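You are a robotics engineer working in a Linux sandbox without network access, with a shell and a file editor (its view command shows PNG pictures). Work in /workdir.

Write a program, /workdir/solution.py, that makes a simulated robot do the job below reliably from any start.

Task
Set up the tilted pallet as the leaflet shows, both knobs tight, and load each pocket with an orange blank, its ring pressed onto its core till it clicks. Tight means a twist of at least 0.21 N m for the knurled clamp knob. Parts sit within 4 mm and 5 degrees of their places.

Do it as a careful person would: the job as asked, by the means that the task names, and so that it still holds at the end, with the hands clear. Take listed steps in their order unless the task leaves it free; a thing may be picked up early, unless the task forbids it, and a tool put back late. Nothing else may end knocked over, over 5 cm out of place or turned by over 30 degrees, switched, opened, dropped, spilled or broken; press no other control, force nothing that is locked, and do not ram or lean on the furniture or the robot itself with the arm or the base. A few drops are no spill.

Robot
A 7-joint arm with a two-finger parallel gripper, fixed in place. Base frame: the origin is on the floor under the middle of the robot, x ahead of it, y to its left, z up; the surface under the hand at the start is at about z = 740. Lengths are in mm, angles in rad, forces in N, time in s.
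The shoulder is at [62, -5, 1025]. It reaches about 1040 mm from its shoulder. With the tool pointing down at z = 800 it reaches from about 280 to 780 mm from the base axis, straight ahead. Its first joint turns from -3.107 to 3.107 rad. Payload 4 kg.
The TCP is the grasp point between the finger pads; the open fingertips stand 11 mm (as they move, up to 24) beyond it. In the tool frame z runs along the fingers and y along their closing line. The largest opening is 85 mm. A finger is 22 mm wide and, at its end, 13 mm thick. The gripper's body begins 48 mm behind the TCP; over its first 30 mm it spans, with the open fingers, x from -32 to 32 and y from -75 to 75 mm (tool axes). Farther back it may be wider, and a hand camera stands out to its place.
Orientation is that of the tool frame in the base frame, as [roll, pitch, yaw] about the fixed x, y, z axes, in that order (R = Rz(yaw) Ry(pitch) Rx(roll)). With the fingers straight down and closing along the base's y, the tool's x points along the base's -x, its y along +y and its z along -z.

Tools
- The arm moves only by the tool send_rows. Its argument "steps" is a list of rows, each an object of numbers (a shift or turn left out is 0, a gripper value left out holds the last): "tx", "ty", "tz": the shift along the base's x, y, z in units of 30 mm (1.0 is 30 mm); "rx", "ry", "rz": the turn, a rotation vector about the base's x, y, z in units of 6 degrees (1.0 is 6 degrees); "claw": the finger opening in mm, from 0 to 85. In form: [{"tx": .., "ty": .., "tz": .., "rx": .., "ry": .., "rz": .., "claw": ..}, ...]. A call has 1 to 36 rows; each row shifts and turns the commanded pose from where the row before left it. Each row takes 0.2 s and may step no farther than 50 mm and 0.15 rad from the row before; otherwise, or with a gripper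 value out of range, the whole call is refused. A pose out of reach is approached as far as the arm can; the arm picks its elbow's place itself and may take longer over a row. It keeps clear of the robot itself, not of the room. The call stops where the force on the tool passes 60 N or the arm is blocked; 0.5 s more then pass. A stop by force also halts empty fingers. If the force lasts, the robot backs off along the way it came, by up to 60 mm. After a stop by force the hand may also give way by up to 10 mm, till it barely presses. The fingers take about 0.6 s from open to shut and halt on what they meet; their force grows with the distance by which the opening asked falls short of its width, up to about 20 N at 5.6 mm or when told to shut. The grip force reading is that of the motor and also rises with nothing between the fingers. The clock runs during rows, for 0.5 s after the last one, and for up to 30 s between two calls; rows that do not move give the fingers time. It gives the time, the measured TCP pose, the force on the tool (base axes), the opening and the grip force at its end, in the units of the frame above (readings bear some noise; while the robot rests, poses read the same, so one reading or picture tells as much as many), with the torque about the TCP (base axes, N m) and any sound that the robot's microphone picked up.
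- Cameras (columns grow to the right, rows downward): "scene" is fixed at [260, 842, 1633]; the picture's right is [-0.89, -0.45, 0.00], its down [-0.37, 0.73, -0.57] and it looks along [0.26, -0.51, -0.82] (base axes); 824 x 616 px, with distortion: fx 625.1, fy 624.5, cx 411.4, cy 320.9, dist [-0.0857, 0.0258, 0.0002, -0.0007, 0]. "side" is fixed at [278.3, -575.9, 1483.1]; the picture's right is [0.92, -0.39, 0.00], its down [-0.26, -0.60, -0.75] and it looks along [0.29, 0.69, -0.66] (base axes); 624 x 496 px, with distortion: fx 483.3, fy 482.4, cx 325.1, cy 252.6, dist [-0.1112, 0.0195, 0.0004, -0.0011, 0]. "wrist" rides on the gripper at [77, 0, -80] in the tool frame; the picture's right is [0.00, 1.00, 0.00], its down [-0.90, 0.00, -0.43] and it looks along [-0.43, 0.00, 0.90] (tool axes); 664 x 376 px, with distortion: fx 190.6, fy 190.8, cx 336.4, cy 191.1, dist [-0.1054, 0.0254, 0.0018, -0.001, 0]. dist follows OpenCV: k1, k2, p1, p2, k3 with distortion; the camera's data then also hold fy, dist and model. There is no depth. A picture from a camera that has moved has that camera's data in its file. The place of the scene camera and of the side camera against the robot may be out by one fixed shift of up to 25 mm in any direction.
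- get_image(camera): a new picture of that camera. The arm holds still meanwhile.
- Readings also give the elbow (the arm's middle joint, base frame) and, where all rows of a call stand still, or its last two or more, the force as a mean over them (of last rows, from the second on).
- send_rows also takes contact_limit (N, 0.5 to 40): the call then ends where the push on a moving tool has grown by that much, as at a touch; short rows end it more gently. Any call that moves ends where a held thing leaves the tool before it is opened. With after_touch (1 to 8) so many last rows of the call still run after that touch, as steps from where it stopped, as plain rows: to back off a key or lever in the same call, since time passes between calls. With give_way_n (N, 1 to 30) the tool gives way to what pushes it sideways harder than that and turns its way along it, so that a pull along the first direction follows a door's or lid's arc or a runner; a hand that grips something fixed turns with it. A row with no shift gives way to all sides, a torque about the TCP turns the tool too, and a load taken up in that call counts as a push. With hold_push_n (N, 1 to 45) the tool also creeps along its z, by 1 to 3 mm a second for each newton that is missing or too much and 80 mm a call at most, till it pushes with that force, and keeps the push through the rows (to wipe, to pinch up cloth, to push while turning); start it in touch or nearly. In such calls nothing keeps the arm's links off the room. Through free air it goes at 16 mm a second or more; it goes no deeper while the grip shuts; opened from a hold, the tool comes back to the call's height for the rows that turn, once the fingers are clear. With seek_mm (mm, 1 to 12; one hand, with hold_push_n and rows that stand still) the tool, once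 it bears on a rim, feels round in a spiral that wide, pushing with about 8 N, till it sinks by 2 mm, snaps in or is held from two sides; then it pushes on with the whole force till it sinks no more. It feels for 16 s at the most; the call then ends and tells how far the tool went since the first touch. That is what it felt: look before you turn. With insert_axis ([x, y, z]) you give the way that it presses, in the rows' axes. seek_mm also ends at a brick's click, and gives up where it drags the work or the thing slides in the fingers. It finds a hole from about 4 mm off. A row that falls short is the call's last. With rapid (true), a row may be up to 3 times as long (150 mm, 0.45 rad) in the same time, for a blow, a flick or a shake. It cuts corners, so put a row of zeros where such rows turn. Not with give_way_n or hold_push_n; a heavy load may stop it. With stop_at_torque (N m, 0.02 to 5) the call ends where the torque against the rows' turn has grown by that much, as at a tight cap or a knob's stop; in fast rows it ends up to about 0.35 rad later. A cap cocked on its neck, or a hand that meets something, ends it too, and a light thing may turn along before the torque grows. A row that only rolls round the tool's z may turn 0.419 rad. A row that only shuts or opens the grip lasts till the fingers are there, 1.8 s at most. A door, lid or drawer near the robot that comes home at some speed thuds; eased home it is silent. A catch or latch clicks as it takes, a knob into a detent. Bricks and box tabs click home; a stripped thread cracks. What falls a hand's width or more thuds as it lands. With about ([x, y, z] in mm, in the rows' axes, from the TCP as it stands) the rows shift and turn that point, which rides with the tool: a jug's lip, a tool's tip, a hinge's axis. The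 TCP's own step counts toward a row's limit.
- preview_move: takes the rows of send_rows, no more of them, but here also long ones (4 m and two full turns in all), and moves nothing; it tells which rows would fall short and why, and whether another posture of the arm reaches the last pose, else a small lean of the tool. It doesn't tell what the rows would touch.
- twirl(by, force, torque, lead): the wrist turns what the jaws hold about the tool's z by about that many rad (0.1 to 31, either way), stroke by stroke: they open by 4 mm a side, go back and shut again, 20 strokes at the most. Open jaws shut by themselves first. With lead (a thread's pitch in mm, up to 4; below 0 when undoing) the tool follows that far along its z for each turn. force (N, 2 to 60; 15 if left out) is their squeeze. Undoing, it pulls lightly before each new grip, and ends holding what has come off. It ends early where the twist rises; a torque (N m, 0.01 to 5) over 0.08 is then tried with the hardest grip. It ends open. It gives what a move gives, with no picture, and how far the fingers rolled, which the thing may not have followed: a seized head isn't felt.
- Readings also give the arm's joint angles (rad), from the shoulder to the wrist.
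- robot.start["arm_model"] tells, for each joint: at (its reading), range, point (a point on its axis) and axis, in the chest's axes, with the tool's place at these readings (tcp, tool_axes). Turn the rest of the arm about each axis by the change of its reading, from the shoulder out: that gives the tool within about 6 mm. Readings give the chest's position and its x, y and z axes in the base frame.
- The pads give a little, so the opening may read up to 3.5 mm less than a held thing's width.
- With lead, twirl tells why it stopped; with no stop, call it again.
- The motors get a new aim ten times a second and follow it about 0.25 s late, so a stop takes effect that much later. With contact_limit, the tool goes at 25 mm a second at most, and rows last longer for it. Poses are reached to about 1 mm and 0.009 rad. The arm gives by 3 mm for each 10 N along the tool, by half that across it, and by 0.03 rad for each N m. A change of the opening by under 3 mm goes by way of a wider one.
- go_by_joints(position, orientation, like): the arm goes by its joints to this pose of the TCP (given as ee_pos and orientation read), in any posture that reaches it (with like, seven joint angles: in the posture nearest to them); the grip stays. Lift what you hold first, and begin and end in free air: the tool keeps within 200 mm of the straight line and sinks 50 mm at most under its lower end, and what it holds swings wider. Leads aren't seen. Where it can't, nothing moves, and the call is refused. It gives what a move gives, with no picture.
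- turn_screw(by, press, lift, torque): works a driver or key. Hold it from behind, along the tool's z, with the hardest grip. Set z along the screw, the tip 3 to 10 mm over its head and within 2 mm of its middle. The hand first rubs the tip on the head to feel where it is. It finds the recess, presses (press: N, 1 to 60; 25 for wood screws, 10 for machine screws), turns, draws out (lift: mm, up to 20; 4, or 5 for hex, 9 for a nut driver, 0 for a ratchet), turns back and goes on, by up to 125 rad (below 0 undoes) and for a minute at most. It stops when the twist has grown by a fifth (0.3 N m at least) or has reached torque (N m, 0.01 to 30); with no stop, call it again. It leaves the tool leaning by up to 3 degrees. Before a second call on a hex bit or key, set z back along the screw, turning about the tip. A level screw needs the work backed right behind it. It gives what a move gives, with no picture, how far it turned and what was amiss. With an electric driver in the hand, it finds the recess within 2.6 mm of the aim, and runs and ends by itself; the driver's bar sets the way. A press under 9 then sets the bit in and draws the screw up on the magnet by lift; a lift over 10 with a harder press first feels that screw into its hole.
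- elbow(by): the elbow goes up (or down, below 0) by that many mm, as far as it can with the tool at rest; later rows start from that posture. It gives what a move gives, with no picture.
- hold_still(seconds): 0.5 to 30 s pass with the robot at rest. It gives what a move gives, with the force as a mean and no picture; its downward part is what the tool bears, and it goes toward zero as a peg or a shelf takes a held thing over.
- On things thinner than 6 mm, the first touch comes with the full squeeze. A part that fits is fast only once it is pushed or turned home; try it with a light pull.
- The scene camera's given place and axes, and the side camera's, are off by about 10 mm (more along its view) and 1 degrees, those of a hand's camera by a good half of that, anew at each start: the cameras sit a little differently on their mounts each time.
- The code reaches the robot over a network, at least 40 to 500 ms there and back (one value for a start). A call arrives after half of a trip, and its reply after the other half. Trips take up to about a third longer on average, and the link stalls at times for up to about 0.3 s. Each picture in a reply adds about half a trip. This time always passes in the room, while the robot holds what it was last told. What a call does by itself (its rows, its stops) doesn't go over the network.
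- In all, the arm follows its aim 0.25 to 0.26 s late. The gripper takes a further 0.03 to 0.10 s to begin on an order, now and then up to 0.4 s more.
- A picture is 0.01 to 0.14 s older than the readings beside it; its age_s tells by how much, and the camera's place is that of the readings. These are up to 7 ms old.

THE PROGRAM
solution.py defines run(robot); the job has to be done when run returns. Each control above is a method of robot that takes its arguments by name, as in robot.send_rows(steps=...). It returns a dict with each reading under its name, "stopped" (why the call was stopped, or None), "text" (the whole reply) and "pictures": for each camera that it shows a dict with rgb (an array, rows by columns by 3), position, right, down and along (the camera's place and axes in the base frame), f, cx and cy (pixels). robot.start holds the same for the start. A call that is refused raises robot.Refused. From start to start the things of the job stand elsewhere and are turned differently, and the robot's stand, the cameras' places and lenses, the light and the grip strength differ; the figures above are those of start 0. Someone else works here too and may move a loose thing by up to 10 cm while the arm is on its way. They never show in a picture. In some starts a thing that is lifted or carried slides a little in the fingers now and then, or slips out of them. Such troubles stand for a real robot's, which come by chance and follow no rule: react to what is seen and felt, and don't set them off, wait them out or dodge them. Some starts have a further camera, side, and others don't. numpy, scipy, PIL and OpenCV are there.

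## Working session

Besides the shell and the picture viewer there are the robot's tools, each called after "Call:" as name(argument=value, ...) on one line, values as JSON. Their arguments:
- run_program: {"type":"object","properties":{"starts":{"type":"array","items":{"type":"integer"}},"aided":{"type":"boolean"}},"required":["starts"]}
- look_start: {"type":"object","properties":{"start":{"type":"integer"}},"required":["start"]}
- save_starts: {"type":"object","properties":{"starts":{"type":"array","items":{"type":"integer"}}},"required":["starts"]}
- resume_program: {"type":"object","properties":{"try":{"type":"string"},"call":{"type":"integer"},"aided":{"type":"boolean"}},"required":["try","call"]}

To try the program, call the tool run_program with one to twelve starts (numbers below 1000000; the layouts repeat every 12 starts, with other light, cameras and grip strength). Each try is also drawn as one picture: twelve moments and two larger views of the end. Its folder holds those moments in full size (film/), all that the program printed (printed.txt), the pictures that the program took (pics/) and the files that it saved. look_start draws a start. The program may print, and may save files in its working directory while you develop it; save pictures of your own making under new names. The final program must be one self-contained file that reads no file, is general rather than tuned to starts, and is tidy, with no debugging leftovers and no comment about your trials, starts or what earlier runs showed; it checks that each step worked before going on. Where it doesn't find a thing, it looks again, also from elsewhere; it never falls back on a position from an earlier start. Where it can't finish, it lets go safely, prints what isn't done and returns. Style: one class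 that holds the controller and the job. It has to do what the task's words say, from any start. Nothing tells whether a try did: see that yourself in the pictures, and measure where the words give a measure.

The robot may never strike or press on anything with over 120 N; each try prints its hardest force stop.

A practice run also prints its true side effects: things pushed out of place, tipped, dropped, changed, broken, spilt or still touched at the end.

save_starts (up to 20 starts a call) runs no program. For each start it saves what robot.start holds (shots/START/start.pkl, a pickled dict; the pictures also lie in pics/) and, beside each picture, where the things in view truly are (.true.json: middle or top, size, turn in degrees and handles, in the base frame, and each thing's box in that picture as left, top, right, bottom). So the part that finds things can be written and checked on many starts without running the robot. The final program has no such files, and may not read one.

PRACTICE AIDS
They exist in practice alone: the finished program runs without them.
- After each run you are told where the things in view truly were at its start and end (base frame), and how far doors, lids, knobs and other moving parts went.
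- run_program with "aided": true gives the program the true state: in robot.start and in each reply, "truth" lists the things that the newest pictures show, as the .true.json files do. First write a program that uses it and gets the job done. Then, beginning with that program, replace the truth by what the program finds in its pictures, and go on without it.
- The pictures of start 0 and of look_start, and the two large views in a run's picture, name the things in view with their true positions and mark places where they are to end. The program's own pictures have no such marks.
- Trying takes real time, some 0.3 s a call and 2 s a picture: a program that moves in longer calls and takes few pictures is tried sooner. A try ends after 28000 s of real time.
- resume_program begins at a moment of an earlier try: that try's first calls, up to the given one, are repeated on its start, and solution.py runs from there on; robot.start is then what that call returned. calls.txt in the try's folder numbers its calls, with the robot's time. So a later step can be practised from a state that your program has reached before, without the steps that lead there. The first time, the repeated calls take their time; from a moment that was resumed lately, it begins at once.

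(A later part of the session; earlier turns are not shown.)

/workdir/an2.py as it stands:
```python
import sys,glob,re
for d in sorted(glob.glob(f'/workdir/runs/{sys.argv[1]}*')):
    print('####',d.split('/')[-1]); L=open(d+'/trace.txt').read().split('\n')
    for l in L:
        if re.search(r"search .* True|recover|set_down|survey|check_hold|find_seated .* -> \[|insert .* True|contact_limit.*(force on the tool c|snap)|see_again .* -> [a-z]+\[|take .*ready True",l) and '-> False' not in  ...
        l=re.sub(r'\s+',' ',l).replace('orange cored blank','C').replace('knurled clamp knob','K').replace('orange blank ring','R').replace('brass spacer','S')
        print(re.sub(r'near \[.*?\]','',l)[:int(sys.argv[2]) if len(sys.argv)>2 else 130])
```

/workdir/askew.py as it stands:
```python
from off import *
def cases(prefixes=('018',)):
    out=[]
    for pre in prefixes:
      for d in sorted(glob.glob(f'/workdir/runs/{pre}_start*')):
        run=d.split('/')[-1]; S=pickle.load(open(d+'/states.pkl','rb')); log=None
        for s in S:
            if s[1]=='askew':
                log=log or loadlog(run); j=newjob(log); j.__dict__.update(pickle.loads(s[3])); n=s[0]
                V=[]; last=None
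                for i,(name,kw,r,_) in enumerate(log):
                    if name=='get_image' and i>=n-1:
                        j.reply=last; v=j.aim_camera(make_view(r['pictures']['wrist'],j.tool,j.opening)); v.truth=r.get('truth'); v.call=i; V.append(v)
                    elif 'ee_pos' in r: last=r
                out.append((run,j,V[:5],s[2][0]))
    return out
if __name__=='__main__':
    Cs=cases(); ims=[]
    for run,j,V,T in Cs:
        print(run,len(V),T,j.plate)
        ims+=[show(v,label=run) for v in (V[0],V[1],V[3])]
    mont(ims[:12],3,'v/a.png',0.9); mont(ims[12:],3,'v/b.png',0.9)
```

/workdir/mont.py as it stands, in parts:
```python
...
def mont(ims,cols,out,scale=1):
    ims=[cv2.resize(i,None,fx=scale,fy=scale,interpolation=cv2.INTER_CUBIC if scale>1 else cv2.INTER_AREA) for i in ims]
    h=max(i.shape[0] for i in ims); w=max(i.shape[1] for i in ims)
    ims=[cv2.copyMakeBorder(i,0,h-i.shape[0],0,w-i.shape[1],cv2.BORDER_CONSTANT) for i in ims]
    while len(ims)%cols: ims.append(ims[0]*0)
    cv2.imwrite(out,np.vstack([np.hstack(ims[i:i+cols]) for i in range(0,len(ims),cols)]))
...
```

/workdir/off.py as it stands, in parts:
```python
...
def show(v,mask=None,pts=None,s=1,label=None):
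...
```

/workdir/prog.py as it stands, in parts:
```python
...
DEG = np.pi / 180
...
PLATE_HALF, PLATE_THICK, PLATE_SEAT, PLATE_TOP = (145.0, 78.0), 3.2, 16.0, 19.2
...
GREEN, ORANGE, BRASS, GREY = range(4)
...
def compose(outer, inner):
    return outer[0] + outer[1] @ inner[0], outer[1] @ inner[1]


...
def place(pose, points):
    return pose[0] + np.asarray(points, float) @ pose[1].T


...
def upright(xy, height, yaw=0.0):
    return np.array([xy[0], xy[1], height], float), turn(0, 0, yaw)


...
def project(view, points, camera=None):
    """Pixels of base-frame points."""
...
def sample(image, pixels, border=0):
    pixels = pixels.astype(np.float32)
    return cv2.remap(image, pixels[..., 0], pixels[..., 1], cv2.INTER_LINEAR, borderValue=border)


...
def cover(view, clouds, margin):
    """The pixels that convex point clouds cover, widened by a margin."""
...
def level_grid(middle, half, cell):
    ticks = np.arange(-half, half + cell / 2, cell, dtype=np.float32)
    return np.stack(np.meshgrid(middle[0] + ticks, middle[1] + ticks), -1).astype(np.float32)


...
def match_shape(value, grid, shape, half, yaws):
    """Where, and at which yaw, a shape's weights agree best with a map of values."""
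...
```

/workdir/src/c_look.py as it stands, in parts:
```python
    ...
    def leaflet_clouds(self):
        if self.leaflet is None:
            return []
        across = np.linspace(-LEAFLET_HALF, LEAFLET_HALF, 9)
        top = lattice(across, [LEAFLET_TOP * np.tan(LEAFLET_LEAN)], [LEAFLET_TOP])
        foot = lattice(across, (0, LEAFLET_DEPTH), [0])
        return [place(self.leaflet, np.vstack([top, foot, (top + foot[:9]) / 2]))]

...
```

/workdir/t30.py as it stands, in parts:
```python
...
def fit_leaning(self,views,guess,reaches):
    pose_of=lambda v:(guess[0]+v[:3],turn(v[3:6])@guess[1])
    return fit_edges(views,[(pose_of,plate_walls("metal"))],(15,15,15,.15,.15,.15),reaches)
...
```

Call:
run_program(starts=[24,25,26,27,28,29,30,31,32,33,34,35], aided=true)

```text
start 24: the program ran to its end; ended at 166 s after 81 calls; force stops 0; side effects: none; picture: runs/019_start24/film.png
truly, at the start (base frame, mm): pocket plate middle [624.0, 567.0, 754.0], turned -75.0 degrees; brass spacer middle [503.0, 153.0, 748.0], turned 5.0 degrees; brass spacer middle [674.0, -17.0, 748.0], turned 161.0 degrees; orange cored blank middle [500.0, 218.0, 766.0], turned 179.0 degrees; orange cored blank middle [769.0, -60.0, 766.0], turned 77.0 degrees; orange cored blank middle [473.0, -151.0, 766.0], turned 56.0 degrees; orange cored blank middle [510.0, 37.0, 766.0], turned -170.0 degrees; orange cored blank middle [798.0, 150.0, 766.0], turned -177.0 degrees; knurled clamp knob middle [490.0, 344.0, 750.0], turned 133.0 degrees; knurled clamp knob middle [463.0, 290.0, 750.0], turned 7.0 degrees; orange blank ring middle [745.0, -148.0, 756.0], turned -125.0 degrees; orange blank ring middle [587.0, -47.0, 756.0], turned -71.0 degrees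; orange blank ring middle [725.0, -283.0, 756.0], turned 33.0 degrees; orange blank ring middle [617.0, -213.0, 756.0], turned 158.0 degrees; orange blank ring middle [470.0, -241.0, 756.0], turned 8.0 degrees
truly, at the end (base frame, mm): pocket plate middle [641.0, 201.0, 811.0], turned -90.0 degrees; brass spacer middle [679.0, 78.0, 799.0], turned -71.0 degrees; brass spacer middle [679.0, 322.0, 799.0], turned -169.0 degrees; orange cored blank middle [510.0, 268.0, 766.0], turned 175.0 degrees; orange cored blank middle [769.0, -60.0, 766.0], turned 77.0 degrees; orange cored blank middle [473.0, -151.0, 766.0], turned 56.0 degrees; orange cored blank middle [510.0, 37.0, 766.0], turned -170.0 degrees; orange cored blank middle [798.0, 150.0, 766.0], turned -177.0 degrees; knurled clamp knob middle [490.0, 344.0, 750.0], turned 133.0 degrees; knurled clamp knob middle [463.0, 290.0, 750.0], turned 7.0 degrees; orange blank ring middle [745.0, -148.0, 756.0], turned -125.0 degrees; orange blank ring middle [587.0, -47.0, 756.0], turned -71.0 degrees; orange blank ring middle [725.0, -283.0, 756.0], turned 33.0 degrees; orange blank ring middle [617.0, -213.0, 756.0], turned 158.0 degrees; orange blank ring middle [470.0, -241.0, 756.0], turned 8.0 degrees
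calls 82 real 245 in calls 193 seated 3

start 25: the program ran to its end; ended at 157 s after 69 calls; force stops 0; side effects: none; picture: runs/019_start25/film.png
truly, at the start (base frame, mm): pocket plate middle [101.0, 613.0, 754.0], turned -123.0 degrees; brass spacer middle [124.0, 368.0, 748.0], turned -42.0 degrees; brass spacer middle [265.0, 335.0, 748.0], turned 15.0 degrees; orange cored blank middle [558.0, -50.0, 766.0], turned 100.0 degrees; orange cored blank middle [534.0, 226.0, 766.0], turned 9.0 degrees; orange cored blank middle [634.0, -7.0, 766.0], turned 43.0 degrees; orange cored blank middle [767.0, 3.0, 766.0], turned -110.0 degrees; orange cored blank middle [808.0, 188.0, 766.0], turned -55.0 degrees; knurled clamp knob middle [281.0, 236.0, 750.0], turned 103.0 degrees; knurled clamp knob middle [552.0, 393.0, 750.0], turned -116.0 degrees; orange blank ring middle [568.0, 84.0, 756.0], turned -62.0 degrees; orange blank ring middle [758.0, 322.0, 756.0], turned -155.0 degrees; orange blank ring middle [699.0, 218.0, 756.0], turned -179.0 degrees; orange blank ring middle [733.0, 122.0, 756.0], turned 165.0 degrees; orange blank ring middle [388.0, 125.0, 756.0], turned 41.0 degrees
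truly, at the end (base frame, mm): pocket plate middle [383.0, 383.0, 811.0], turned -45.0 degrees; brass spacer middle [495.0, 323.0, 799.0], turned -85.0 degrees; brass spacer middle [322.0, 496.0, 799.0], turned 14.0 degrees; orange cored blank middle [558.0, -50.0, 766.0], turned 100.0 degrees; orange cored blank middle [534.0, 226.0, 766.0], turned 9.0 degrees; orange cored blank middle [634.0, -7.0, 766.0], turned 43.0 degrees; orange cored blank middle [767.0, 3.0, 766.0], turned -110.0 degrees; orange cored blank middle [808.0, 188.0, 766.0], turned -55.0 degrees; knurled clamp knob middle [281.0, 236.0, 750.0], turned 103.0 degrees; knurled clamp knob middle [552.0, 393.0, 750.0], turned -116.0 degrees; orange blank ring middle [568.0, 84.0, 756.0], turned -62.0 degrees; orange blank ring middle [758.0, 322.0, 756.0], turned -155.0 degrees; orange blank ring middle [699.0, 218.0, 756.0], turned -179.0 degrees; orange blank ring middle [733.0, 122.0, 756.0], turned 165.0 degrees; orange blank ring middle [388.0, 125.0, 756.0], turned 41.0 degrees; leaflet middle [574.0, 641.0, 873.0], turned -35.0 degrees
calls 70 real 222 in calls 183 seated 3

start 26: the program ran to its end; ended at 333 s after 119 calls; force stops 0; side effects: none; picture: runs/019_start26/film.png
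truly, at the start (base frame, mm): pocket plate middle [543.0, 538.0, 754.0], turned -5.0 degrees; brass spacer middle [358.0, 150.0, 748.0], turned 150.0 degrees; brass spacer middle [473.0, -31.0, 748.0], turned 54.0 degrees; orange cored blank middle [338.0, -135.0, 766.0], turned 100.0 degrees; orange cored blank middle [424.0, 81.0, 766.0], turned -50.0 degrees; orange cored blank middle [483.0, -274.0, 766.0], turned 89.0 degrees; orange cored blank middle [799.0, -46.0, 766.0], turned -100.0 degrees; orange cored blank middle [681.0, -95.0, 766.0], turned -50.0 degrees; knurled clamp knob middle [425.0, 360.0, 750.0], turned 45.0 degrees; knurled clamp knob middle [341.0, 236.0, 750.0], turned -59.0 degrees; orange blank ring middle [386.0, -252.0, 756.0], turned -22.0 degrees; orange blank ring middle [556.0, -74.0, 756.0], turned -108.0 degrees; orange blank ring middle [644.0, -191.0, 756.0], turned -178.0 degrees; orange blank ring middle [502.0, -177.0, 756.0], turned -169.0 degrees; orange blank ring middle [702.0, -274.0, 756.0], turned 23.0 degrees
truly, at the end (base frame, mm): pocket plate middle [478.0, 198.0, 790.0], turned -90.0 degrees; brass spacer middle [579.0, 78.0, 799.0], turned 149.0 degrees; brass spacer middle [579.0, 322.0, 799.0], turned 85.0 degrees; orange cored blank middle [338.0, -135.0, 766.0], turned 100.0 degrees; orange cored blank middle [370.0, 80.0, 766.0], turned -48.0 degrees; orange cored blank middle [483.0, -274.0, 766.0], turned 89.0 degrees; orange cored blank middle [799.0, -46.0, 766.0], turned -100.0 degrees; orange cored blank middle [681.0, -95.0, 766.0], turned -50.0 degrees; knurled clamp knob middle [425.0, 360.0, 750.0], turned 45.0 degrees; knurled clamp knob middle [341.0, 236.0, 750.0], turned -59.0 degrees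; orange blank ring middle [386.0, -252.0, 756.0], turned -22.0 degrees; orange blank ring middle [556.0, -74.0, 756.0], turned -108.0 degrees; orange blank ring middle [644.0, -191.0, 756.0], turned -178.0 degrees; orange blank ring middle [502.0, -177.0, 756.0], turned -169.0 degrees; orange blank ring middle [702.0, -274.0, 756.0], turned 23.0 degrees
calls 120 real 456 in calls 330 seated 2

start 27: the program ran to its end; ended at 325 s after 127 calls; force stops 0; side effects: none; picture: runs/019_start27/film.png
truly, at the start (base frame, mm): pocket plate middle [139.0, 651.0, 754.0], turned -97.0 degrees; brass spacer middle [229.0, 481.0, 748.0], turned 119.0 degrees; brass spacer middle [332.0, 558.0, 748.0], turned -69.0 degrees; orange cored blank middle [453.0, 111.0, 766.0], turned 77.0 degrees; orange cored blank middle [655.0, 275.0, 766.0], turned 133.0 degrees; orange cored blank middle [635.0, 50.0, 766.0], turned -154.0 degrees; orange cored blank middle [659.0, 154.0, 766.0], turned 8.0 degrees; orange cored blank middle [711.0, 359.0, 766.0], turned 167.0 degrees; knurled clamp knob middle [329.0, 308.0, 750.0], turned -140.0 degrees; knurled clamp knob middle [431.0, 252.0, 750.0], turned 26.0 degrees; orange blank ring middle [533.0, 30.0, 756.0], turned -157.0 degrees; orange blank ring middle [544.0, 170.0, 756.0], turned 87.0 degrees; orange blank ring middle [512.0, 528.0, 756.0], turned -76.0 degrees; orange blank ring middle [771.0, 62.0, 756.0], turned 2.0 degrees; orange blank ring middle [770.0, 235.0, 756.0], turned -161.0 degrees
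truly, at the end (base frame, mm): pocket plate middle [431.0, 356.0, 806.0], turned -46.0 degrees; brass spacer middle [394.0, 496.0, 799.0], turned 59.0 degrees; brass spacer middle [566.0, 323.0, 799.0], turned -144.0 degrees; orange cored blank middle [453.0, 111.0, 766.0], turned 77.0 degrees; orange cored blank middle [655.0, 275.0, 766.0], turned 133.0 degrees; orange cored blank middle [635.0, 50.0, 766.0], turned -154.0 degrees; orange cored blank middle [659.0, 154.0, 766.0], turned 8.0 degrees; orange cored blank middle [711.0, 359.0, 766.0], turned 167.0 degrees; knurled clamp knob middle [329.0, 308.0, 750.0], turned -140.0 degrees; knurled clamp knob middle [431.0, 251.0, 750.0], turned 26.0 degrees; orange blank ring middle [533.0, 30.0, 756.0], turned -157.0 degrees; orange blank ring middle [544.0, 170.0, 756.0], turned 87.0 degrees; orange blank ring middle [512.0, 528.0, 756.0], turned -76.0 degrees; orange blank ring middle [771.0, 62.0, 756.0], turned 2.0 degrees; orange blank ring middle [770.0, 235.0, 756.0], turned -161.0 degrees
calls 128 real 464 in calls 332 seated 2

start 28: the program ran to its end; ended at 181 s after 81 calls; force stops 0; side effects: none; picture: runs/019_start28/film.png
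truly, at the start (base frame, mm): pocket plate middle [148.0, 733.0, 754.0], turned -21.0 degrees; brass spacer middle [480.0, 558.0, 748.0], turned -89.0 degrees; brass spacer middle [528.0, 543.0, 748.0], turned 107.0 degrees; orange cored blank middle [209.0, 464.0, 766.0], turned 139.0 degrees; orange cored blank middle [599.0, 224.0, 766.0], turned 10.0 degrees; orange cored blank middle [699.0, 187.0, 766.0], turned 142.0 degrees; orange cored blank middle [831.0, 310.0, 766.0], turned 2.0 degrees; orange cored blank middle [602.0, 446.0, 766.0], turned -159.0 degrees; knurled clamp knob middle [292.0, 326.0, 750.0], turned 108.0 degrees; knurled clamp knob middle [251.0, 399.0, 750.0], turned 65.0 degrees; orange blank ring middle [523.0, 55.0, 756.0], turned 71.0 degrees; orange blank ring middle [692.0, 346.0, 756.0], turned 147.0 degrees; orange blank ring middle [620.0, 98.0, 756.0], turned 11.0 degrees; orange blank ring middle [442.0, 152.0, 756.0], turned 105.0 degrees; orange blank ring middle [506.0, 260.0, 756.0], turned -148.0 degrees
truly, at the end (base frame, mm): pocket plate middle [383.0, 454.0, 811.0], turned -45.0 degrees; brass spacer middle [496.0, 394.0, 799.0], turned -88.0 degrees; brass spacer middle [323.0, 567.0, 800.0], turned 137.0 degrees; orange cored blank middle [209.0, 464.0, 766.0], turned 139.0 degrees; orange cored blank middle [599.0, 224.0, 766.0], turned 10.0 degrees; orange cored blank middle [699.0, 187.0, 766.0], turned 142.0 degrees; orange cored blank middle [831.0, 310.0, 766.0], turned 2.0 degrees; orange cored blank middle [602.0, 446.0, 766.0], turned -159.0 degrees; knurled clamp knob middle [292.0, 326.0, 750.0], turned 108.0 degrees; knurled clamp knob middle [251.0, 399.0, 750.0], turned 65.0 degrees; orange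 blank ring middle [523.0, 55.0, 756.0], turned 71.0 degrees; orange blank ring middle [692.0, 346.0, 756.0], turned 147.0 degrees; orange blank ring middle [620.0, 98.0, 756.0], turned 11.0 degrees; orange blank ring middle [442.0, 152.0, 756.0], turned 105.0 degrees; orange blank ring middle [506.0, 260.0, 756.0], turned -148.0 degrees
calls 82 real 238 in calls 198 seated 3

start 29: the program ran to its end; ended at 182 s after 87 calls; force stops 0; side effects: none; picture: runs/019_start29/film.png
truly, at the start (base frame, mm): pocket plate middle [31.0, 681.0, 754.0], turned -147.0 degrees; brass spacer middle [116.0, 564.0, 748.0], turned -127.0 degrees; brass spacer middle [447.0, 593.0, 748.0], turned 49.0 degrees; orange cored blank middle [402.0, 143.0, 766.0], turned -112.0 degrees; orange cored blank middle [723.0, 93.0, 766.0], turned -87.0 degrees; orange cored blank middle [514.0, 110.0, 766.0], turned 65.0 degrees; orange cored blank middle [534.0, 260.0, 766.0], turned 93.0 degrees; orange cored blank middle [572.0, 435.0, 766.0], turned 177.0 degrees; knurled clamp knob middle [80.0, 422.0, 750.0], turned -160.0 degrees; knurled clamp knob middle [438.0, 523.0, 750.0], turned 28.0 degrees; orange blank ring middle [592.0, 54.0, 756.0], turned 125.0 degrees; orange blank ring middle [307.0, 258.0, 756.0], turned -45.0 degrees; orange blank ring middle [756.0, 338.0, 756.0], turned -103.0 degrees; orange blank ring middle [616.0, 154.0, 756.0], turned 159.0 degrees; orange blank ring middle [648.0, 273.0, 756.0], turned 30.0 degrees
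truly, at the end (base frame, mm): pocket plate middle [312.0, 453.0, 811.0], turned -45.0 degrees; brass spacer middle [253.0, 566.0, 799.0], turned -158.0 degrees; brass spacer middle [424.0, 394.0, 799.0], turned 50.0 degrees; orange cored blank middle [402.0, 143.0, 766.0], turned -112.0 degrees; orange cored blank middle [723.0, 93.0, 766.0], turned -87.0 degrees; orange cored blank middle [514.0, 110.0, 766.0], turned 65.0 degrees; orange cored blank middle [534.0, 260.0, 766.0], turned 93.0 degrees; orange cored blank middle [572.0, 435.0, 766.0], turned 177.0 degrees; knurled clamp knob middle [80.0, 422.0, 750.0], turned -160.0 degrees; knurled clamp knob middle [438.0, 523.0, 750.0], turned 28.0 degrees; orange blank ring middle [592.0, 54.0, 756.0], turned 125.0 degrees; orange blank ring middle [307.0, 258.0, 756.0], turned -45.0 degrees; orange blank ring middle [756.0, 338.0, 756.0], turned -103.0 degrees; orange blank ring middle [616.0, 154.0, 756.0], turned 159.0 degrees; orange blank ring middle [648.0, 273.0, 756.0], turned 30.0 degrees
calls 88 real 251 in calls 201 seated 3

start 30: the program ran to its end; ended at 189 s after 81 calls; force stops 0; side effects: none; picture: runs/019_start30/film.png
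truly, at the start (base frame, mm): pocket plate middle [598.0, 574.0, 754.0], turned 98.0 degrees; brass spacer middle [741.0, 332.0, 748.0], turned -176.0 degrees; brass spacer middle [400.0, -121.0, 748.0], turned -138.0 degrees; orange cored blank middle [374.0, 42.0, 766.0], turned -13.0 degrees; orange cored blank middle [562.0, -48.0, 766.0], turned -4.0 degrees; orange cored blank middle [383.0, -211.0, 766.0], turned 24.0 degrees; orange cored blank middle [665.0, 112.0, 766.0], turned -47.0 degrees; orange cored blank middle [656.0, -14.0, 766.0], turned -4.0 degrees; knurled clamp knob middle [448.0, 295.0, 750.0], turned 2.0 degrees; knurled clamp knob middle [426.0, 350.0, 750.0], turned 31.0 degrees; orange blank ring middle [378.0, -45.0, 756.0], turned -80.0 degrees; orange blank ring middle [459.0, -19.0, 756.0], turned -7.0 degrees; orange blank ring middle [845.0, -139.0, 756.0], turned -72.0 degrees; orange blank ring middle [535.0, -154.0, 756.0], turned -160.0 degrees; orange blank ring middle [627.0, -150.0, 756.0], turned -164.0 degrees
truly, at the end (base frame, mm): pocket plate middle [541.0, 199.0, 811.0], turned -90.0 degrees; brass spacer middle [579.0, 78.0, 799.0], turned 139.0 degrees; brass spacer middle [579.0, 322.0, 799.0], turned -64.0 degrees; orange cored blank middle [374.0, 42.0, 766.0], turned -13.0 degrees; orange cored blank middle [562.0, -48.0, 766.0], turned -4.0 degrees; orange cored blank middle [383.0, -211.0, 766.0], turned 24.0 degrees; orange cored blank middle [665.0, 112.0, 766.0], turned -47.0 degrees; orange cored blank middle [656.0, -14.0, 766.0], turned -4.0 degrees; knurled clamp knob middle [448.0, 295.0, 750.0], turned 2.0 degrees; knurled clamp knob middle [425.0, 350.0, 750.0], turned 33.0 degrees; orange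 blank ring middle [378.0, -45.0, 756.0], turned -80.0 degrees; orange blank ring middle [459.0, -19.0, 756.0], turned -7.0 degrees; orange blank ring middle [845.0, -139.0, 756.0], turned -72.0 degrees; orange blank ring middle [535.0, -154.0, 756.0], turned -160.0 degrees; orange blank ring middle [627.0, -150.0, 756.0], turned -164.0 degrees; leaflet middle [867.0, 292.0, 873.0], turned -90.0 degrees
calls 82 real 271 in calls 233 seated 3

start 31: the program ran to its end; ended at 168 s after 76 calls; force stops 0; side effects: none; picture: runs/019_start31/film.png
truly, at the start (base frame, mm): pocket plate middle [189.0, 655.0, 754.0], turned -45.0 degrees; brass spacer middle [450.0, 337.0, 748.0], turned 175.0 degrees; brass spacer middle [248.0, 445.0, 748.0], turned -164.0 degrees; orange cored blank middle [450.0, 221.0, 766.0], turned 173.0 degrees; orange cored blank middle [810.0, 311.0, 766.0], turned 155.0 degrees; orange cored blank middle [753.0, 103.0, 766.0], turned 38.0 degrees; orange cored blank middle [738.0, 240.0, 766.0], turned 103.0 degrees; orange cored blank middle [691.0, -25.0, 766.0], turned 173.0 degrees; knurled clamp knob middle [273.0, 390.0, 750.0], turned 11.0 degrees; knurled clamp knob middle [626.0, 249.0, 750.0], turned -73.0 degrees; orange blank ring middle [648.0, 56.0, 756.0], turned -39.0 degrees; orange blank ring middle [535.0, 166.0, 756.0], turned -11.0 degrees; orange blank ring middle [617.0, 539.0, 756.0], turned 101.0 degrees; orange blank ring middle [880.0, 105.0, 756.0], turned 140.0 degrees; orange blank ring middle [754.0, 407.0, 756.0], turned -95.0 degrees
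truly, at the end (base frame, mm): pocket plate middle [489.0, 419.0, 811.0], turned -45.0 degrees; brass spacer middle [602.0, 358.0, 799.0], turned 159.0 degrees; brass spacer middle [429.0, 531.0, 799.0], turned -178.0 degrees; orange cored blank middle [450.0, 221.0, 766.0], turned 173.0 degrees; orange cored blank middle [810.0, 311.0, 766.0], turned 155.0 degrees; orange cored blank middle [753.0, 103.0, 766.0], turned 38.0 degrees; orange cored blank middle [738.0, 240.0, 766.0], turned 103.0 degrees; orange cored blank middle [691.0, -25.0, 766.0], turned 173.0 degrees; knurled clamp knob middle [273.0, 390.0, 750.0], turned 11.0 degrees; knurled clamp knob middle [626.0, 249.0, 750.0], turned -73.0 degrees; orange blank ring middle [648.0, 56.0, 756.0], turned -39.0 degrees; orange blank ring middle [535.0, 166.0, 756.0], turned -11.0 degrees; orange blank ring middle [617.0, 539.0, 756.0], turned 101.0 degrees; orange blank ring middle [880.0, 105.0, 756.0], turned 140.0 degrees; orange blank ring middle [754.0, 407.0, 756.0], turned -95.0 degrees
calls 77 real 265 in calls 184 seated 3

start 32: the program ran to its end; ended at 171 s after 85 calls; force stops 0; side effects: none; picture: runs/019_start32/film.png
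truly, at the start (base frame, mm): pocket plate middle [576.0, 240.0, 754.0], turned -92.0 degrees; brass spacer middle [349.0, 64.0, 748.0], turned 92.0 degrees; brass spacer middle [435.0, -163.0, 748.0], turned -144.0 degrees; orange cored blank middle [514.0, -419.0, 766.0], turned -86.0 degrees; orange cored blank middle [543.0, -335.0, 766.0], turned -113.0 degrees; orange cored blank middle [460.0, -526.0, 766.0], turned 6.0 degrees; orange cored blank middle [364.0, -566.0, 766.0], turned 116.0 degrees; orange cored blank middle [664.0, -307.0, 766.0], turned 13.0 degrees; knurled clamp knob middle [455.0, -347.0, 750.0], turned -81.0 degrees; knurled clamp knob middle [676.0, -180.0, 750.0], turned -165.0 degrees; orange blank ring middle [454.0, -655.0, 756.0], turned -85.0 degrees; orange blank ring middle [537.0, -528.0, 756.0], turned -5.0 degrees; orange blank ring middle [380.0, -379.0, 756.0], turned 69.0 degrees; orange blank ring middle [673.0, -617.0, 756.0], turned -77.0 degrees; orange blank ring middle [764.0, -435.0, 756.0], turned 67.0 degrees; leaflet middle [875.0, -151.0, 873.0], turned -86.0 degrees
truly, at the end (base frame, mm): pocket plate middle [541.0, -100.0, 811.0], turned -90.0 degrees; brass spacer middle [579.0, 22.0, 799.0], turned 78.0 degrees; brass spacer middle [579.0, -222.0, 799.0], turned -174.0 degrees; orange cored blank middle [514.0, -419.0, 766.0], turned -86.0 degrees; orange cored blank middle [543.0, -335.0, 766.0], turned -113.0 degrees; orange cored blank middle [460.0, -526.0, 766.0], turned 6.0 degrees; orange cored blank middle [364.0, -566.0, 766.0], turned 116.0 degrees; orange cored blank middle [664.0, -307.0, 766.0], turned 13.0 degrees; knurled clamp knob middle [455.0, -347.0, 750.0], turned -81.0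 degrees; knurled clamp knob middle [676.0, -180.0, 750.0], turned -165.0 degrees; orange blank ring middle [454.0, -655.0, 756.0], turned -85.0 degrees; orange blank ring middle [537.0, -528.0, 756.0], turned -5.0 degrees; orange blank ring middle [380.0, -379.0, 756.0], turned 69.0 degrees; orange blank ring middle [673.0, -617.0, 756.0], turned -77.0 degrees; orange blank ring middle [764.0, -435.0, 756.0], turned 67.0 degrees; leaflet middle [875.0, -151.0, 873.0], turned -86.0 degrees
calls 86 real 253 in calls 200 seated 3

start 33: the program ran to its end; ended at 264 s after 97 calls; force stops 0; side effects: none; picture: runs/019_start33/film.png
truly, at the start (base frame, mm): pocket plate middle [239.0, 643.0, 754.0], turned 27.0 degrees; brass spacer middle [364.0, 299.0, 748.0], turned -106.0 degrees; brass spacer middle [164.0, 439.0, 748.0], turned -62.0 degrees; orange cored blank middle [675.0, 279.0, 766.0], turned 179.0 degrees; orange cored blank middle [543.0, 33.0, 766.0], turned -162.0 degrees; orange cored blank middle [851.0, 342.0, 766.0], turned 5.0 degrees; orange cored blank middle [699.0, 129.0, 766.0], turned 53.0 degrees; orange cored blank middle [616.0, 423.0, 766.0], turned 65.0 degrees; knurled clamp knob middle [246.0, 411.0, 750.0], turned -127.0 degrees; knurled clamp knob middle [418.0, 221.0, 750.0], turned 48.0 degrees; orange blank ring middle [460.0, 112.0, 756.0], turned 174.0 degrees; orange blank ring middle [747.0, 230.0, 756.0], turned -41.0 degrees; orange blank ring middle [568.0, 506.0, 756.0], turned 81.0 degrees; orange blank ring middle [564.0, 162.0, 756.0], turned -152.0 degrees; orange blank ring middle [653.0, 54.0, 756.0], turned 2.0 degrees
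truly, at the end (base frame, mm): pocket plate middle [453.0, 383.0, 811.0], turned -45.0 degrees; brass spacer middle [393.0, 496.0, 799.0], turned 41.0 degrees; brass spacer middle [566.0, 324.0, 799.0], turned -153.0 degrees; orange cored blank middle [675.0, 279.0, 766.0], turned 179.0 degrees; orange cored blank middle [543.0, 33.0, 766.0], turned -162.0 degrees; orange cored blank middle [851.0, 342.0, 766.0], turned 5.0 degrees; orange cored blank middle [699.0, 129.0, 766.0], turned 53.0 degrees; orange cored blank middle [616.0, 423.0, 766.0], turned 65.0 degrees; knurled clamp knob middle [246.0, 411.0, 750.0], turned -127.0 degrees; knurled clamp knob middle [418.0, 221.0, 750.0], turned 48.0 degrees; orange blank ring middle [460.0, 112.0, 756.0], turned 174.0 degrees; orange blank ring middle [747.0, 230.0, 756.0], turned -41.0 degrees; orange blank ring middle [568.0, 506.0, 756.0], turned 81.0 degrees; orange blank ring middle [564.0, 162.0, 756.0], turned -152.0 degrees; orange blank ring middle [653.0, 54.0, 756.0], turned 2.0 degrees
calls 98 real 322 in calls 269 seated 3

start 34: the program ran to its end; ended at 361 s after 127 calls; force stops 0; side effects: none; picture: runs/019_start34/film.png
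truly, at the start (base frame, mm): pocket plate middle [243.0, 742.0, 754.0], turned -58.0 degrees; brass spacer middle [230.0, 434.0, 748.0], turned 11.0 degrees; brass spacer middle [288.0, 332.0, 748.0], turned -15.0 degrees; orange cored blank middle [351.0, 302.0, 766.0], turned -67.0 degrees; orange cored blank middle [670.0, 76.0, 766.0], turned 20.0 degrees; orange cored blank middle [546.0, 67.0, 766.0], turned -100.0 degrees; orange cored blank middle [592.0, 153.0, 766.0], turned -163.0 degrees; orange cored blank middle [670.0, 326.0, 766.0], turned 67.0 degrees; knurled clamp knob middle [315.0, 224.0, 750.0], turned 164.0 degrees; knurled clamp knob middle [383.0, 196.0, 750.0], turned 53.0 degrees; orange blank ring middle [615.0, -26.0, 756.0], turned 42.0 degrees; orange blank ring middle [616.0, 423.0, 756.0], turned -67.0 degrees; orange blank ring middle [757.0, 258.0, 756.0], turned 46.0 degrees; orange blank ring middle [774.0, 42.0, 756.0], turned -118.0 degrees; orange blank ring middle [830.0, 122.0, 756.0], turned -179.0 degrees
truly, at the end (base frame, mm): pocket plate middle [407.0, 443.0, 797.0], turned -45.0 degrees; brass spacer middle [393.0, 496.0, 799.0], turned -5.0 degrees; brass spacer middle [567.0, 324.0, 800.0], turned 14.0 degrees; orange cored blank middle [351.0, 302.0, 766.0], turned -67.0 degrees; orange cored blank middle [670.0, 76.0, 766.0], turned 20.0 degrees; orange cored blank middle [546.0, 67.0, 766.0], turned -100.0 degrees; orange cored blank middle [592.0, 153.0, 766.0], turned -163.0 degrees; orange cored blank middle [670.0, 326.0, 766.0], turned 67.0 degrees; knurled clamp knob middle [315.0, 224.0, 750.0], turned 164.0 degrees; knurled clamp knob middle [383.0, 196.0, 750.0], turned 53.0 degrees; orange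 blank ring middle [615.0, -26.0, 756.0], turned 42.0 degrees; orange blank ring middle [616.0, 423.0, 756.0], turned -67.0 degrees; orange blank ring middle [757.0, 258.0, 756.0], turned 46.0 degrees; orange blank ring middle [774.0, 42.0, 756.0], turned -118.0 degrees; orange blank ring middle [830.0, 122.0, 756.0], turned -179.0 degrees
calls 128 real 463 in calls 343 seated 2

start 35: the program ran to its end; ended at 158 s after 79 calls; force stops 0; side effects: none; picture: runs/019_start35/film.png
truly, at the start (base frame, mm): pocket plate middle [60.0, 769.0, 754.0], turned 155.0 degrees; brass spacer middle [161.0, 400.0, 748.0], turned 55.0 degrees; brass spacer middle [281.0, 323.0, 748.0], turned 162.0 degrees; orange cored blank middle [388.0, 184.0, 766.0], turned -40.0 degrees; orange cored blank middle [516.0, 68.0, 766.0], turned -144.0 degrees; orange cored blank middle [582.0, 289.0, 766.0], turned 4.0 degrees; orange cored blank middle [750.0, 174.0, 766.0], turned 73.0 degrees; orange cored blank middle [641.0, 472.0, 766.0], turned 134.0 degrees; knurled clamp knob middle [155.0, 521.0, 750.0], turned -24.0 degrees; knurled clamp knob middle [306.0, 381.0, 750.0], turned 104.0 degrees; orange blank ring middle [551.0, 145.0, 756.0], turned -58.0 degrees; orange blank ring middle [496.0, 228.0, 756.0], turned 14.0 degrees; orange blank ring middle [557.0, 400.0, 756.0], turned -40.0 degrees; orange blank ring middle [642.0, 221.0, 756.0], turned 163.0 degrees; orange blank ring middle [698.0, 382.0, 756.0], turned 71.0 degrees
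truly, at the end (base frame, mm): pocket plate middle [348.0, 489.0, 811.0], turned -45.0 degrees; brass spacer middle [287.0, 602.0, 799.0], turned 55.0 degrees; brass spacer middle [460.0, 429.0, 799.0], turned 147.0 degrees; orange cored blank middle [388.0, 184.0, 766.0], turned -40.0 degrees; orange cored blank middle [516.0, 68.0, 766.0], turned -144.0 degrees; orange cored blank middle [582.0, 289.0, 766.0], turned 4.0 degrees; orange cored blank middle [750.0, 174.0, 766.0], turned 73.0 degrees; orange cored blank middle [641.0, 472.0, 766.0], turned 134.0 degrees; knurled clamp knob middle [155.0, 521.0, 750.0], turned -25.0 degrees; knurled clamp knob middle [306.0, 381.0, 750.0], turned 104.0 degrees; orange blank ring middle [551.0, 145.0, 756.0], turned -58.0 degrees; orange blank ring middle [496.0, 228.0, 756.0], turned 14.0 degrees; orange blank ring middle [557.0, 400.0, 756.0], turned -40.0 degrees; orange blank ring middle [642.0, 221.0, 756.0], turned 163.0 degrees; orange blank ring middle [698.0, 382.0, 756.0], turned 71.0 degrees; leaflet middle [497.0, 745.0, 873.0], turned -51.0 degrees
calls 80 real 233 in calls 185 seated 3
```

```bash
cd /workdir && python3 an2.py 019 150 | grep -v "== fit"; cat > t31.py <<'E'
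from askew import *
import warnings; warnings.simplefilter('ignore')
ims=[]
for run,j,V,T in cases(('019',)):
    if run[-2:] in('26','27','34'): ims+=[show(v,label=run) for v in V[:3]]
mont(ims,3,'v/a.png',0.9)
E
python3 t31.py
```

```text
#### 019_start24
DROP 60 plate (0.35, 1.05) at [653.5 404.4 844.3] local [-204.4 21.7 58.2]
PLATE local [-236. 5.7 14.7] tilt 18 yaw 7.0 err [-1. 0.2 1.9] calls 3

#### 019_start25
DROP 53 plate (0.35, 1.05) at [277.8 481.5 840.3] local [-143.7 4.5 59.6]
PLATE local [-209. -77.1 14.5] tilt 14 yaw -50.0 err [-0. 0.3 -0.1] calls 3

#### 019_start26
DROP 58 plate (0.35, 1.05) at [534.2 199.7 833.1] local [ 0. -0. 53.8]
 #59 search plate -> False 
PLATE local [ 1.7 -66.4 29.2] tilt 6 yaw 0.0 err None calls 25
 #83 search plate -> False 
 #101 search plate -> False 
NOFIT no plate was found

#### 019_start27
DROP 66 plate (0.35, 1.05) at [447.8 377.5 833.8] local [-0. 0. 53.8]
 #67 search plate -> False 
PLATE local [ 3.3 -34.1 35.3] tilt 24 yaw -1.0 err None calls 25
 #91 search plate -> False 
 #109 search plate -> False 
NOFIT no plate was found

#### 019_start28
 #33 send_rows ['hold_push_n', 'seek_mm', 'insert_axis'] [-121.9 31.7 28.3] w 17.9 stopped in row 4: it sank and bears again, or ['the tool went since
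DROP 61 plate (0.35, 1.05) at [271.7 622.8 848. ] local [-198.3 51.3 52.6]
PLATE local [-210.2 45.1 0.1] tilt 17 yaw 10.0 err [-0.9 -1.4 0.8] calls 3

#### 019_start29
DROP 63 plate (0.35, 1.05) at [188.5 564.6 842. ] local [-165.9 1.2 62.2]
PLATE local [-223.2 -46. 5.5] tilt 15 yaw -60.0 err [-0.1 0.1 0.8] calls 3
 #83 send_rows ['hold_push_n', 'seek_mm', 'insert_axis'] [ 0.6 46.9 47. ] w 13.8 stopped in row 4: it sank and bears again, or ['the tool went since t

#### 019_start30
DROP 61 plate (0.35, 1.05) at [562. 264.5 850.7] local [-64.2 31.6 62.1]
PLATE local [-69.7 -75.5 30.9] tilt 12 yaw 55.0 err [ 0. 0. -1.2] calls 5

#### 019_start31
DROP 57 plate (0.35, 1.05) at [386.1 527. 844.7] local [-149. 14.1 60.9]
PLATE local [-175.3 -25. 18.9] tilt 15 yaw -3.0 err [-1. 0.5 0.3] calls 3

#### 019_start32
DROP 59 plate (0.35, 1.05) at [ 534.2 -100. 833.7] local [ 0. -0. 53.8]
PLATE local [ -1.9 -67.6 29.1] tilt 6 yaw 0.0 err [-0. 0.8 0.2] calls 7
 #81 send_rows ['hold_push_n', 'seek_mm', 'insert_axis'] [ 0.5 46.4 46.8] w 14.0 stopped in row 4: it sank and bears again, or ['the tool went since t

#### 019_start33
 #26 send_rows [] [-123.1 36.5 80.4] w 0.0 stopped in row 13: the held thing left the too []
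 #26 go [378.1 481.8 870.6] -> False 
 truth S [366.0, 394.0, 771.0] tilt 163 err [-1.2 0.4 0.3]
 #30 examine spacer -> spacer[366.9 395.8 763.8]  tilt 18
PLATE local [-335. 14.2 -34.2] tilt 0 yaw 72.0 err [-0.6 1.8 0. ] calls 11
 #59 take spacer[164.2 439.5 740.1] -> False lean 0 roll -2 w 31.7 tilt 0 ready True
DROP 79 plate (0.35, 1.05) at [363.7 522.6 849.1] local [-161.7 45.1 55.8]
PLATE local [-192.2 38.2 14.9] tilt 21 yaw 39.0 err [ 0.4 -0.4 -2.5] calls 3

#### 019_start34
DROP 66 plate (0.35, 1.05) at [431.7 442.1 846.3] local [-56.4 36.5 55.8]
 #67 search plate -> False 
PLATE local [-74.6 5.9 13.7] tilt 17 yaw -0.0 err None calls 25
 #91 search plate -> False 
 #109 search plate -> False 
NOFIT no plate was found

#### 019_start35
DROP 60 plate (0.35, 1.05) at [301.7 551.6 845.6] local [-77.2 21.9 59.1]
PLATE local [-83. -59.4 38.7] tilt 18 yaw 60.0 err [ 1.1 -3.1 -4.5] calls 3
```

View /workdir/v/a.png

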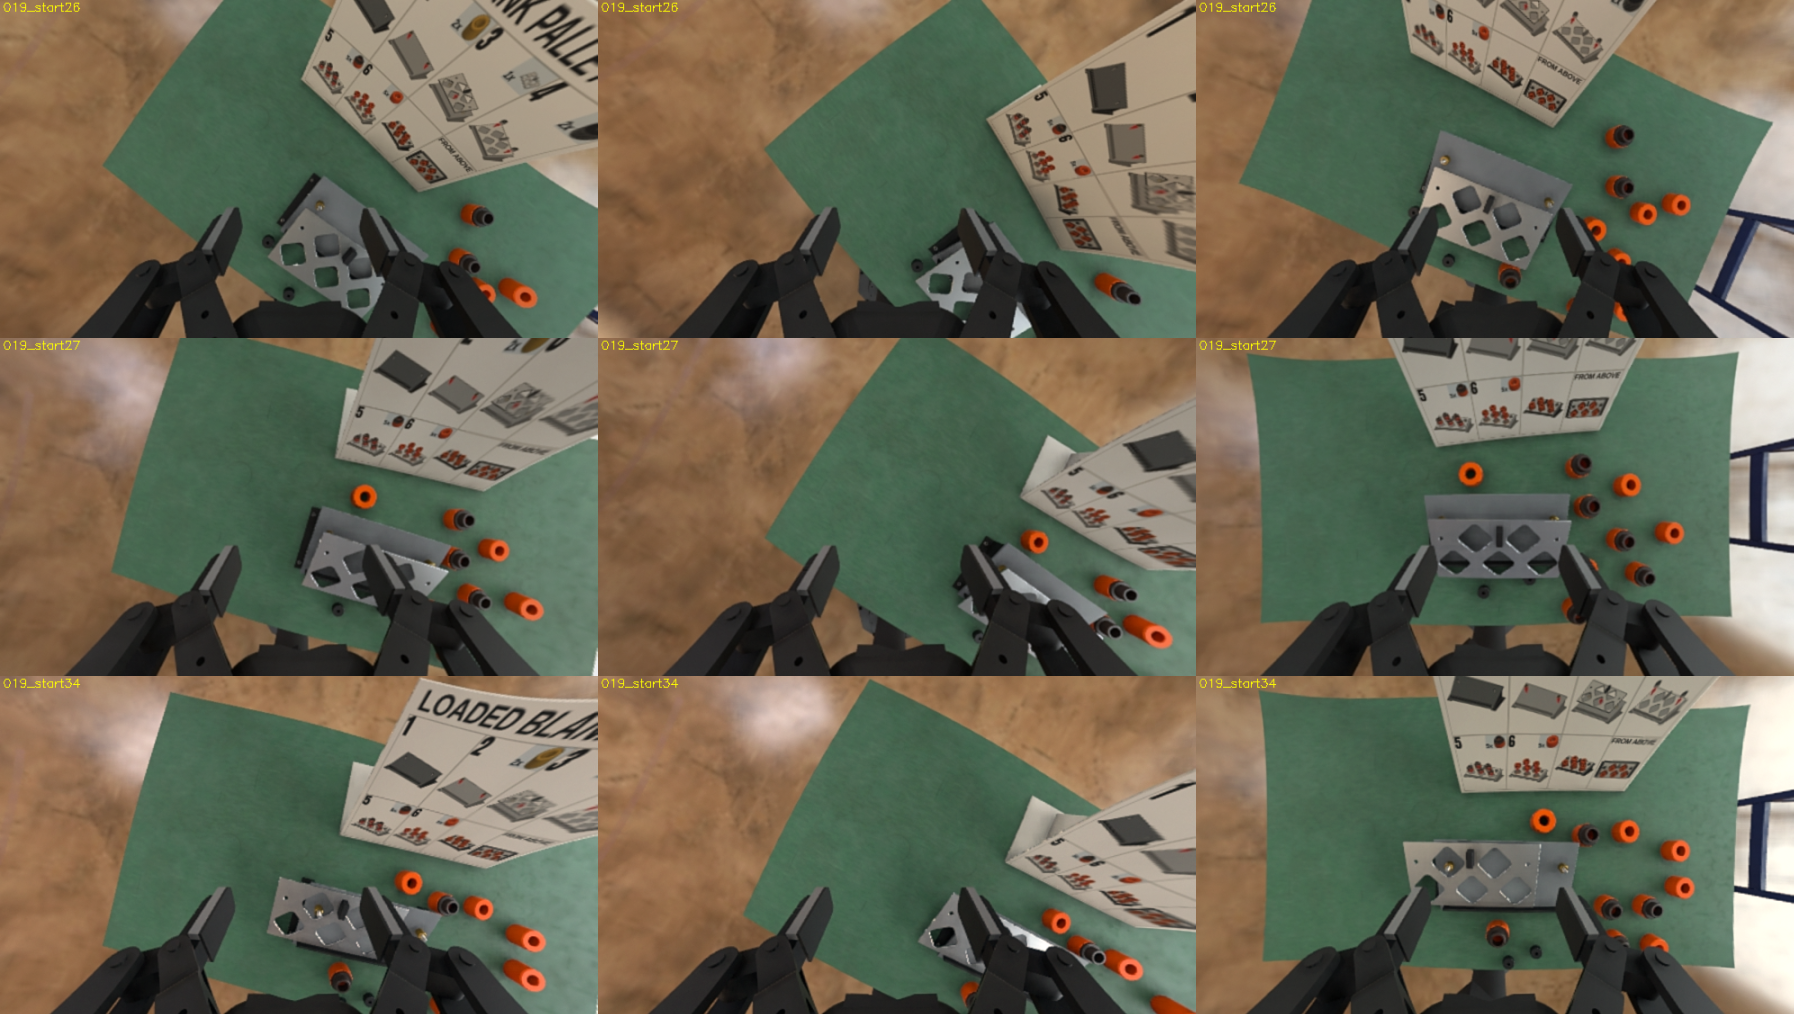

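```bash
cd /workdir && sed -i 's/out.append((run,j,V\[:5\],s\[2\]\[0\]))/out.append((run,j,V[:most],s[2][0]))/; s/def cases(prefixes=(.018.,)):/def cases(prefixes=("018",),most=5):/' askew.py && cat > t32.py <<'E'
from t30 import *
def guess2(self,view,mode):
    grid = level_grid((0, 0), 320, 4.0)
    pixels = project(view, place(self.pallet, np.concatenate([grid, np.full(grid.shape[:2] + (1,), PLATE_SEAT)], -1)))
    b=view.image[...,0] if mode==0 else view.image.min(-1)
    hid=view.hand|cover(view,self.leaflet_clouds(),2)
    if mode<2: val=np.clip((b-110)/40,-1,1)*~hid
    else:
        b=view.image[...,0]*view.classes[...,GREY]; m=(~hid).astype(np.float32)
        val=np.clip((b-cv2.GaussianBlur(b*m,(0,0),8)/(cv2.GaussianBlur(m,(0,0),8)+1e-3))/10,-1,1)*m
    s,middle,yaw = match_shape(sample(val.astype(np.float32), pixels), grid, plate_shape, 190, np.arange(0, 360, 5) * DEG)
    return compose(self.pallet, upright(middle, PLATE_SEAT, yaw))
for run,j,V,T in cases(('018','019'),12):
    if run in('019_start26','019_start27','019_start34'): pass
    elif run[:3]=='018': V=V[:1]
    else: V=V[:{'30':2,'32':3}.get(run[-2:],1)]
    if run=='019_start33' and T['tilt']==0: continue
    for mode in range(3):
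        o=[]
        for v in V:
            f=fit_leaning(j,[v],guess2(j,v,mode),(10,7,5,3,2)); e=np.linalg.norm(place(f.pose,(0,0,14))-T['centre'])
            o.append('%.2f/%d%s'%(f.share,f.count,'' if e<6 else '(%.0f)'%e) if f.share>.55 or e<10 else '-')
        print(run,mode,*o)
E
python3 t32.py
```

```text
018_start25 0 1.00/233
018_start25 1 1.00/233
018_start25 2 1.00/233
018_start27 0 1.00/250
018_start27 1 1.00/250
018_start27 2 1.00/250
018_start28 0 -
018_start28 1 -
018_start28 2 0.57/86(325)
018_start29 0 1.00/227
018_start29 1 1.00/227
018_start29 2 1.00/227
018_start30 0 0.99/251
018_start30 1 0.99/251
018_start30 2 0.99/251
018_start32 0 0.96/230
018_start32 1 0.96/230
018_start32 2 0.96/230
018_start34 0 0.99/261
018_start34 1 0.99/261
018_start34 2 0.99/261
018_start35 0 0.93/245
018_start35 1 0.93/245
018_start35 2 0.93/245
019_start24 0 0.93/238
019_start24 1 0.93/238
019_start24 2 0.93/238
019_start25 0 1.00/263
019_start25 1 1.00/263
019_start25 2 1.00/263
019_start26 0 0.90/199 0.81/77 0.98/225 0.97/257 0.99/214 - 0.64/82 0.70/174 - 0.98/197 - -
019_start26 1 0.90/199 0.81/77 0.98/225 0.97/257 0.99/214 - 0.64/82 0.70/174 - 0.98/197 - -
019_start26 2 0.90/198 0.81/77 0.98/225 0.97/257 0.99/214 - 0.64/82 0.70/174 - 0.98/197 0.56/50(63) 0.62/45(80)
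019_start27 0 0.99/146 - 0.99/230 0.92/242 0.98/259 - - 0.98/234 - 0.98/258 - -
019_start27 1 0.99/146 - 0.99/230 0.92/242 0.98/259 - 0.89/109 0.98/234 - 0.98/258 - -
019_start27 2 0.99/146 0.74/51(53) 0.99/230 0.92/242 0.98/259 - 0.89/109 0.98/234 0.70/49(53) 0.98/258 - 0.56/54(39)
019_start28 0 1.00/233
019_start28 1 1.00/233
019_start28 2 1.00/233
019_start29 0 1.00/264
019_start29 1 1.00/264
019_start29 2 1.00/264
019_start30 0 1.00/229 0.93/161
019_start30 1 1.00/229 0.93/161
019_start30 2 1.00/229 0.93/161
019_start31 0 1.00/225
019_start31 1 1.00/225
019_start31 2 1.00/225
019_start32 0 0.90/159 0.96/93 0.94/229
019_start32 1 0.90/159 0.96/93 0.94/229
019_start32 2 0.90/158 - 0.94/229
019_start33 0 0.99/219
019_start33 1 0.99/219
019_start33 2 0.99/219
019_start34 0 0.95/183 - 0.99/234 0.98/258 0.98/260 - - 0.99/236 0.92/90 0.98/258 0.94/129 -
019_start34 1 0.95/183 - 1.00/235 0.98/258 0.98/260 - - 0.99/236 0.92/90 0.98/258 0.94/129 -
019_start34 2 0.95/183 - 0.99/234 0.98/258 0.98/260 - - 0.99/236 0.92/90 0.97/257 0.94/129 0.58/56(103)
019_start35 0 0.94/187
019_start35 1 0.94/187
019_start35 2 0.95/188
```

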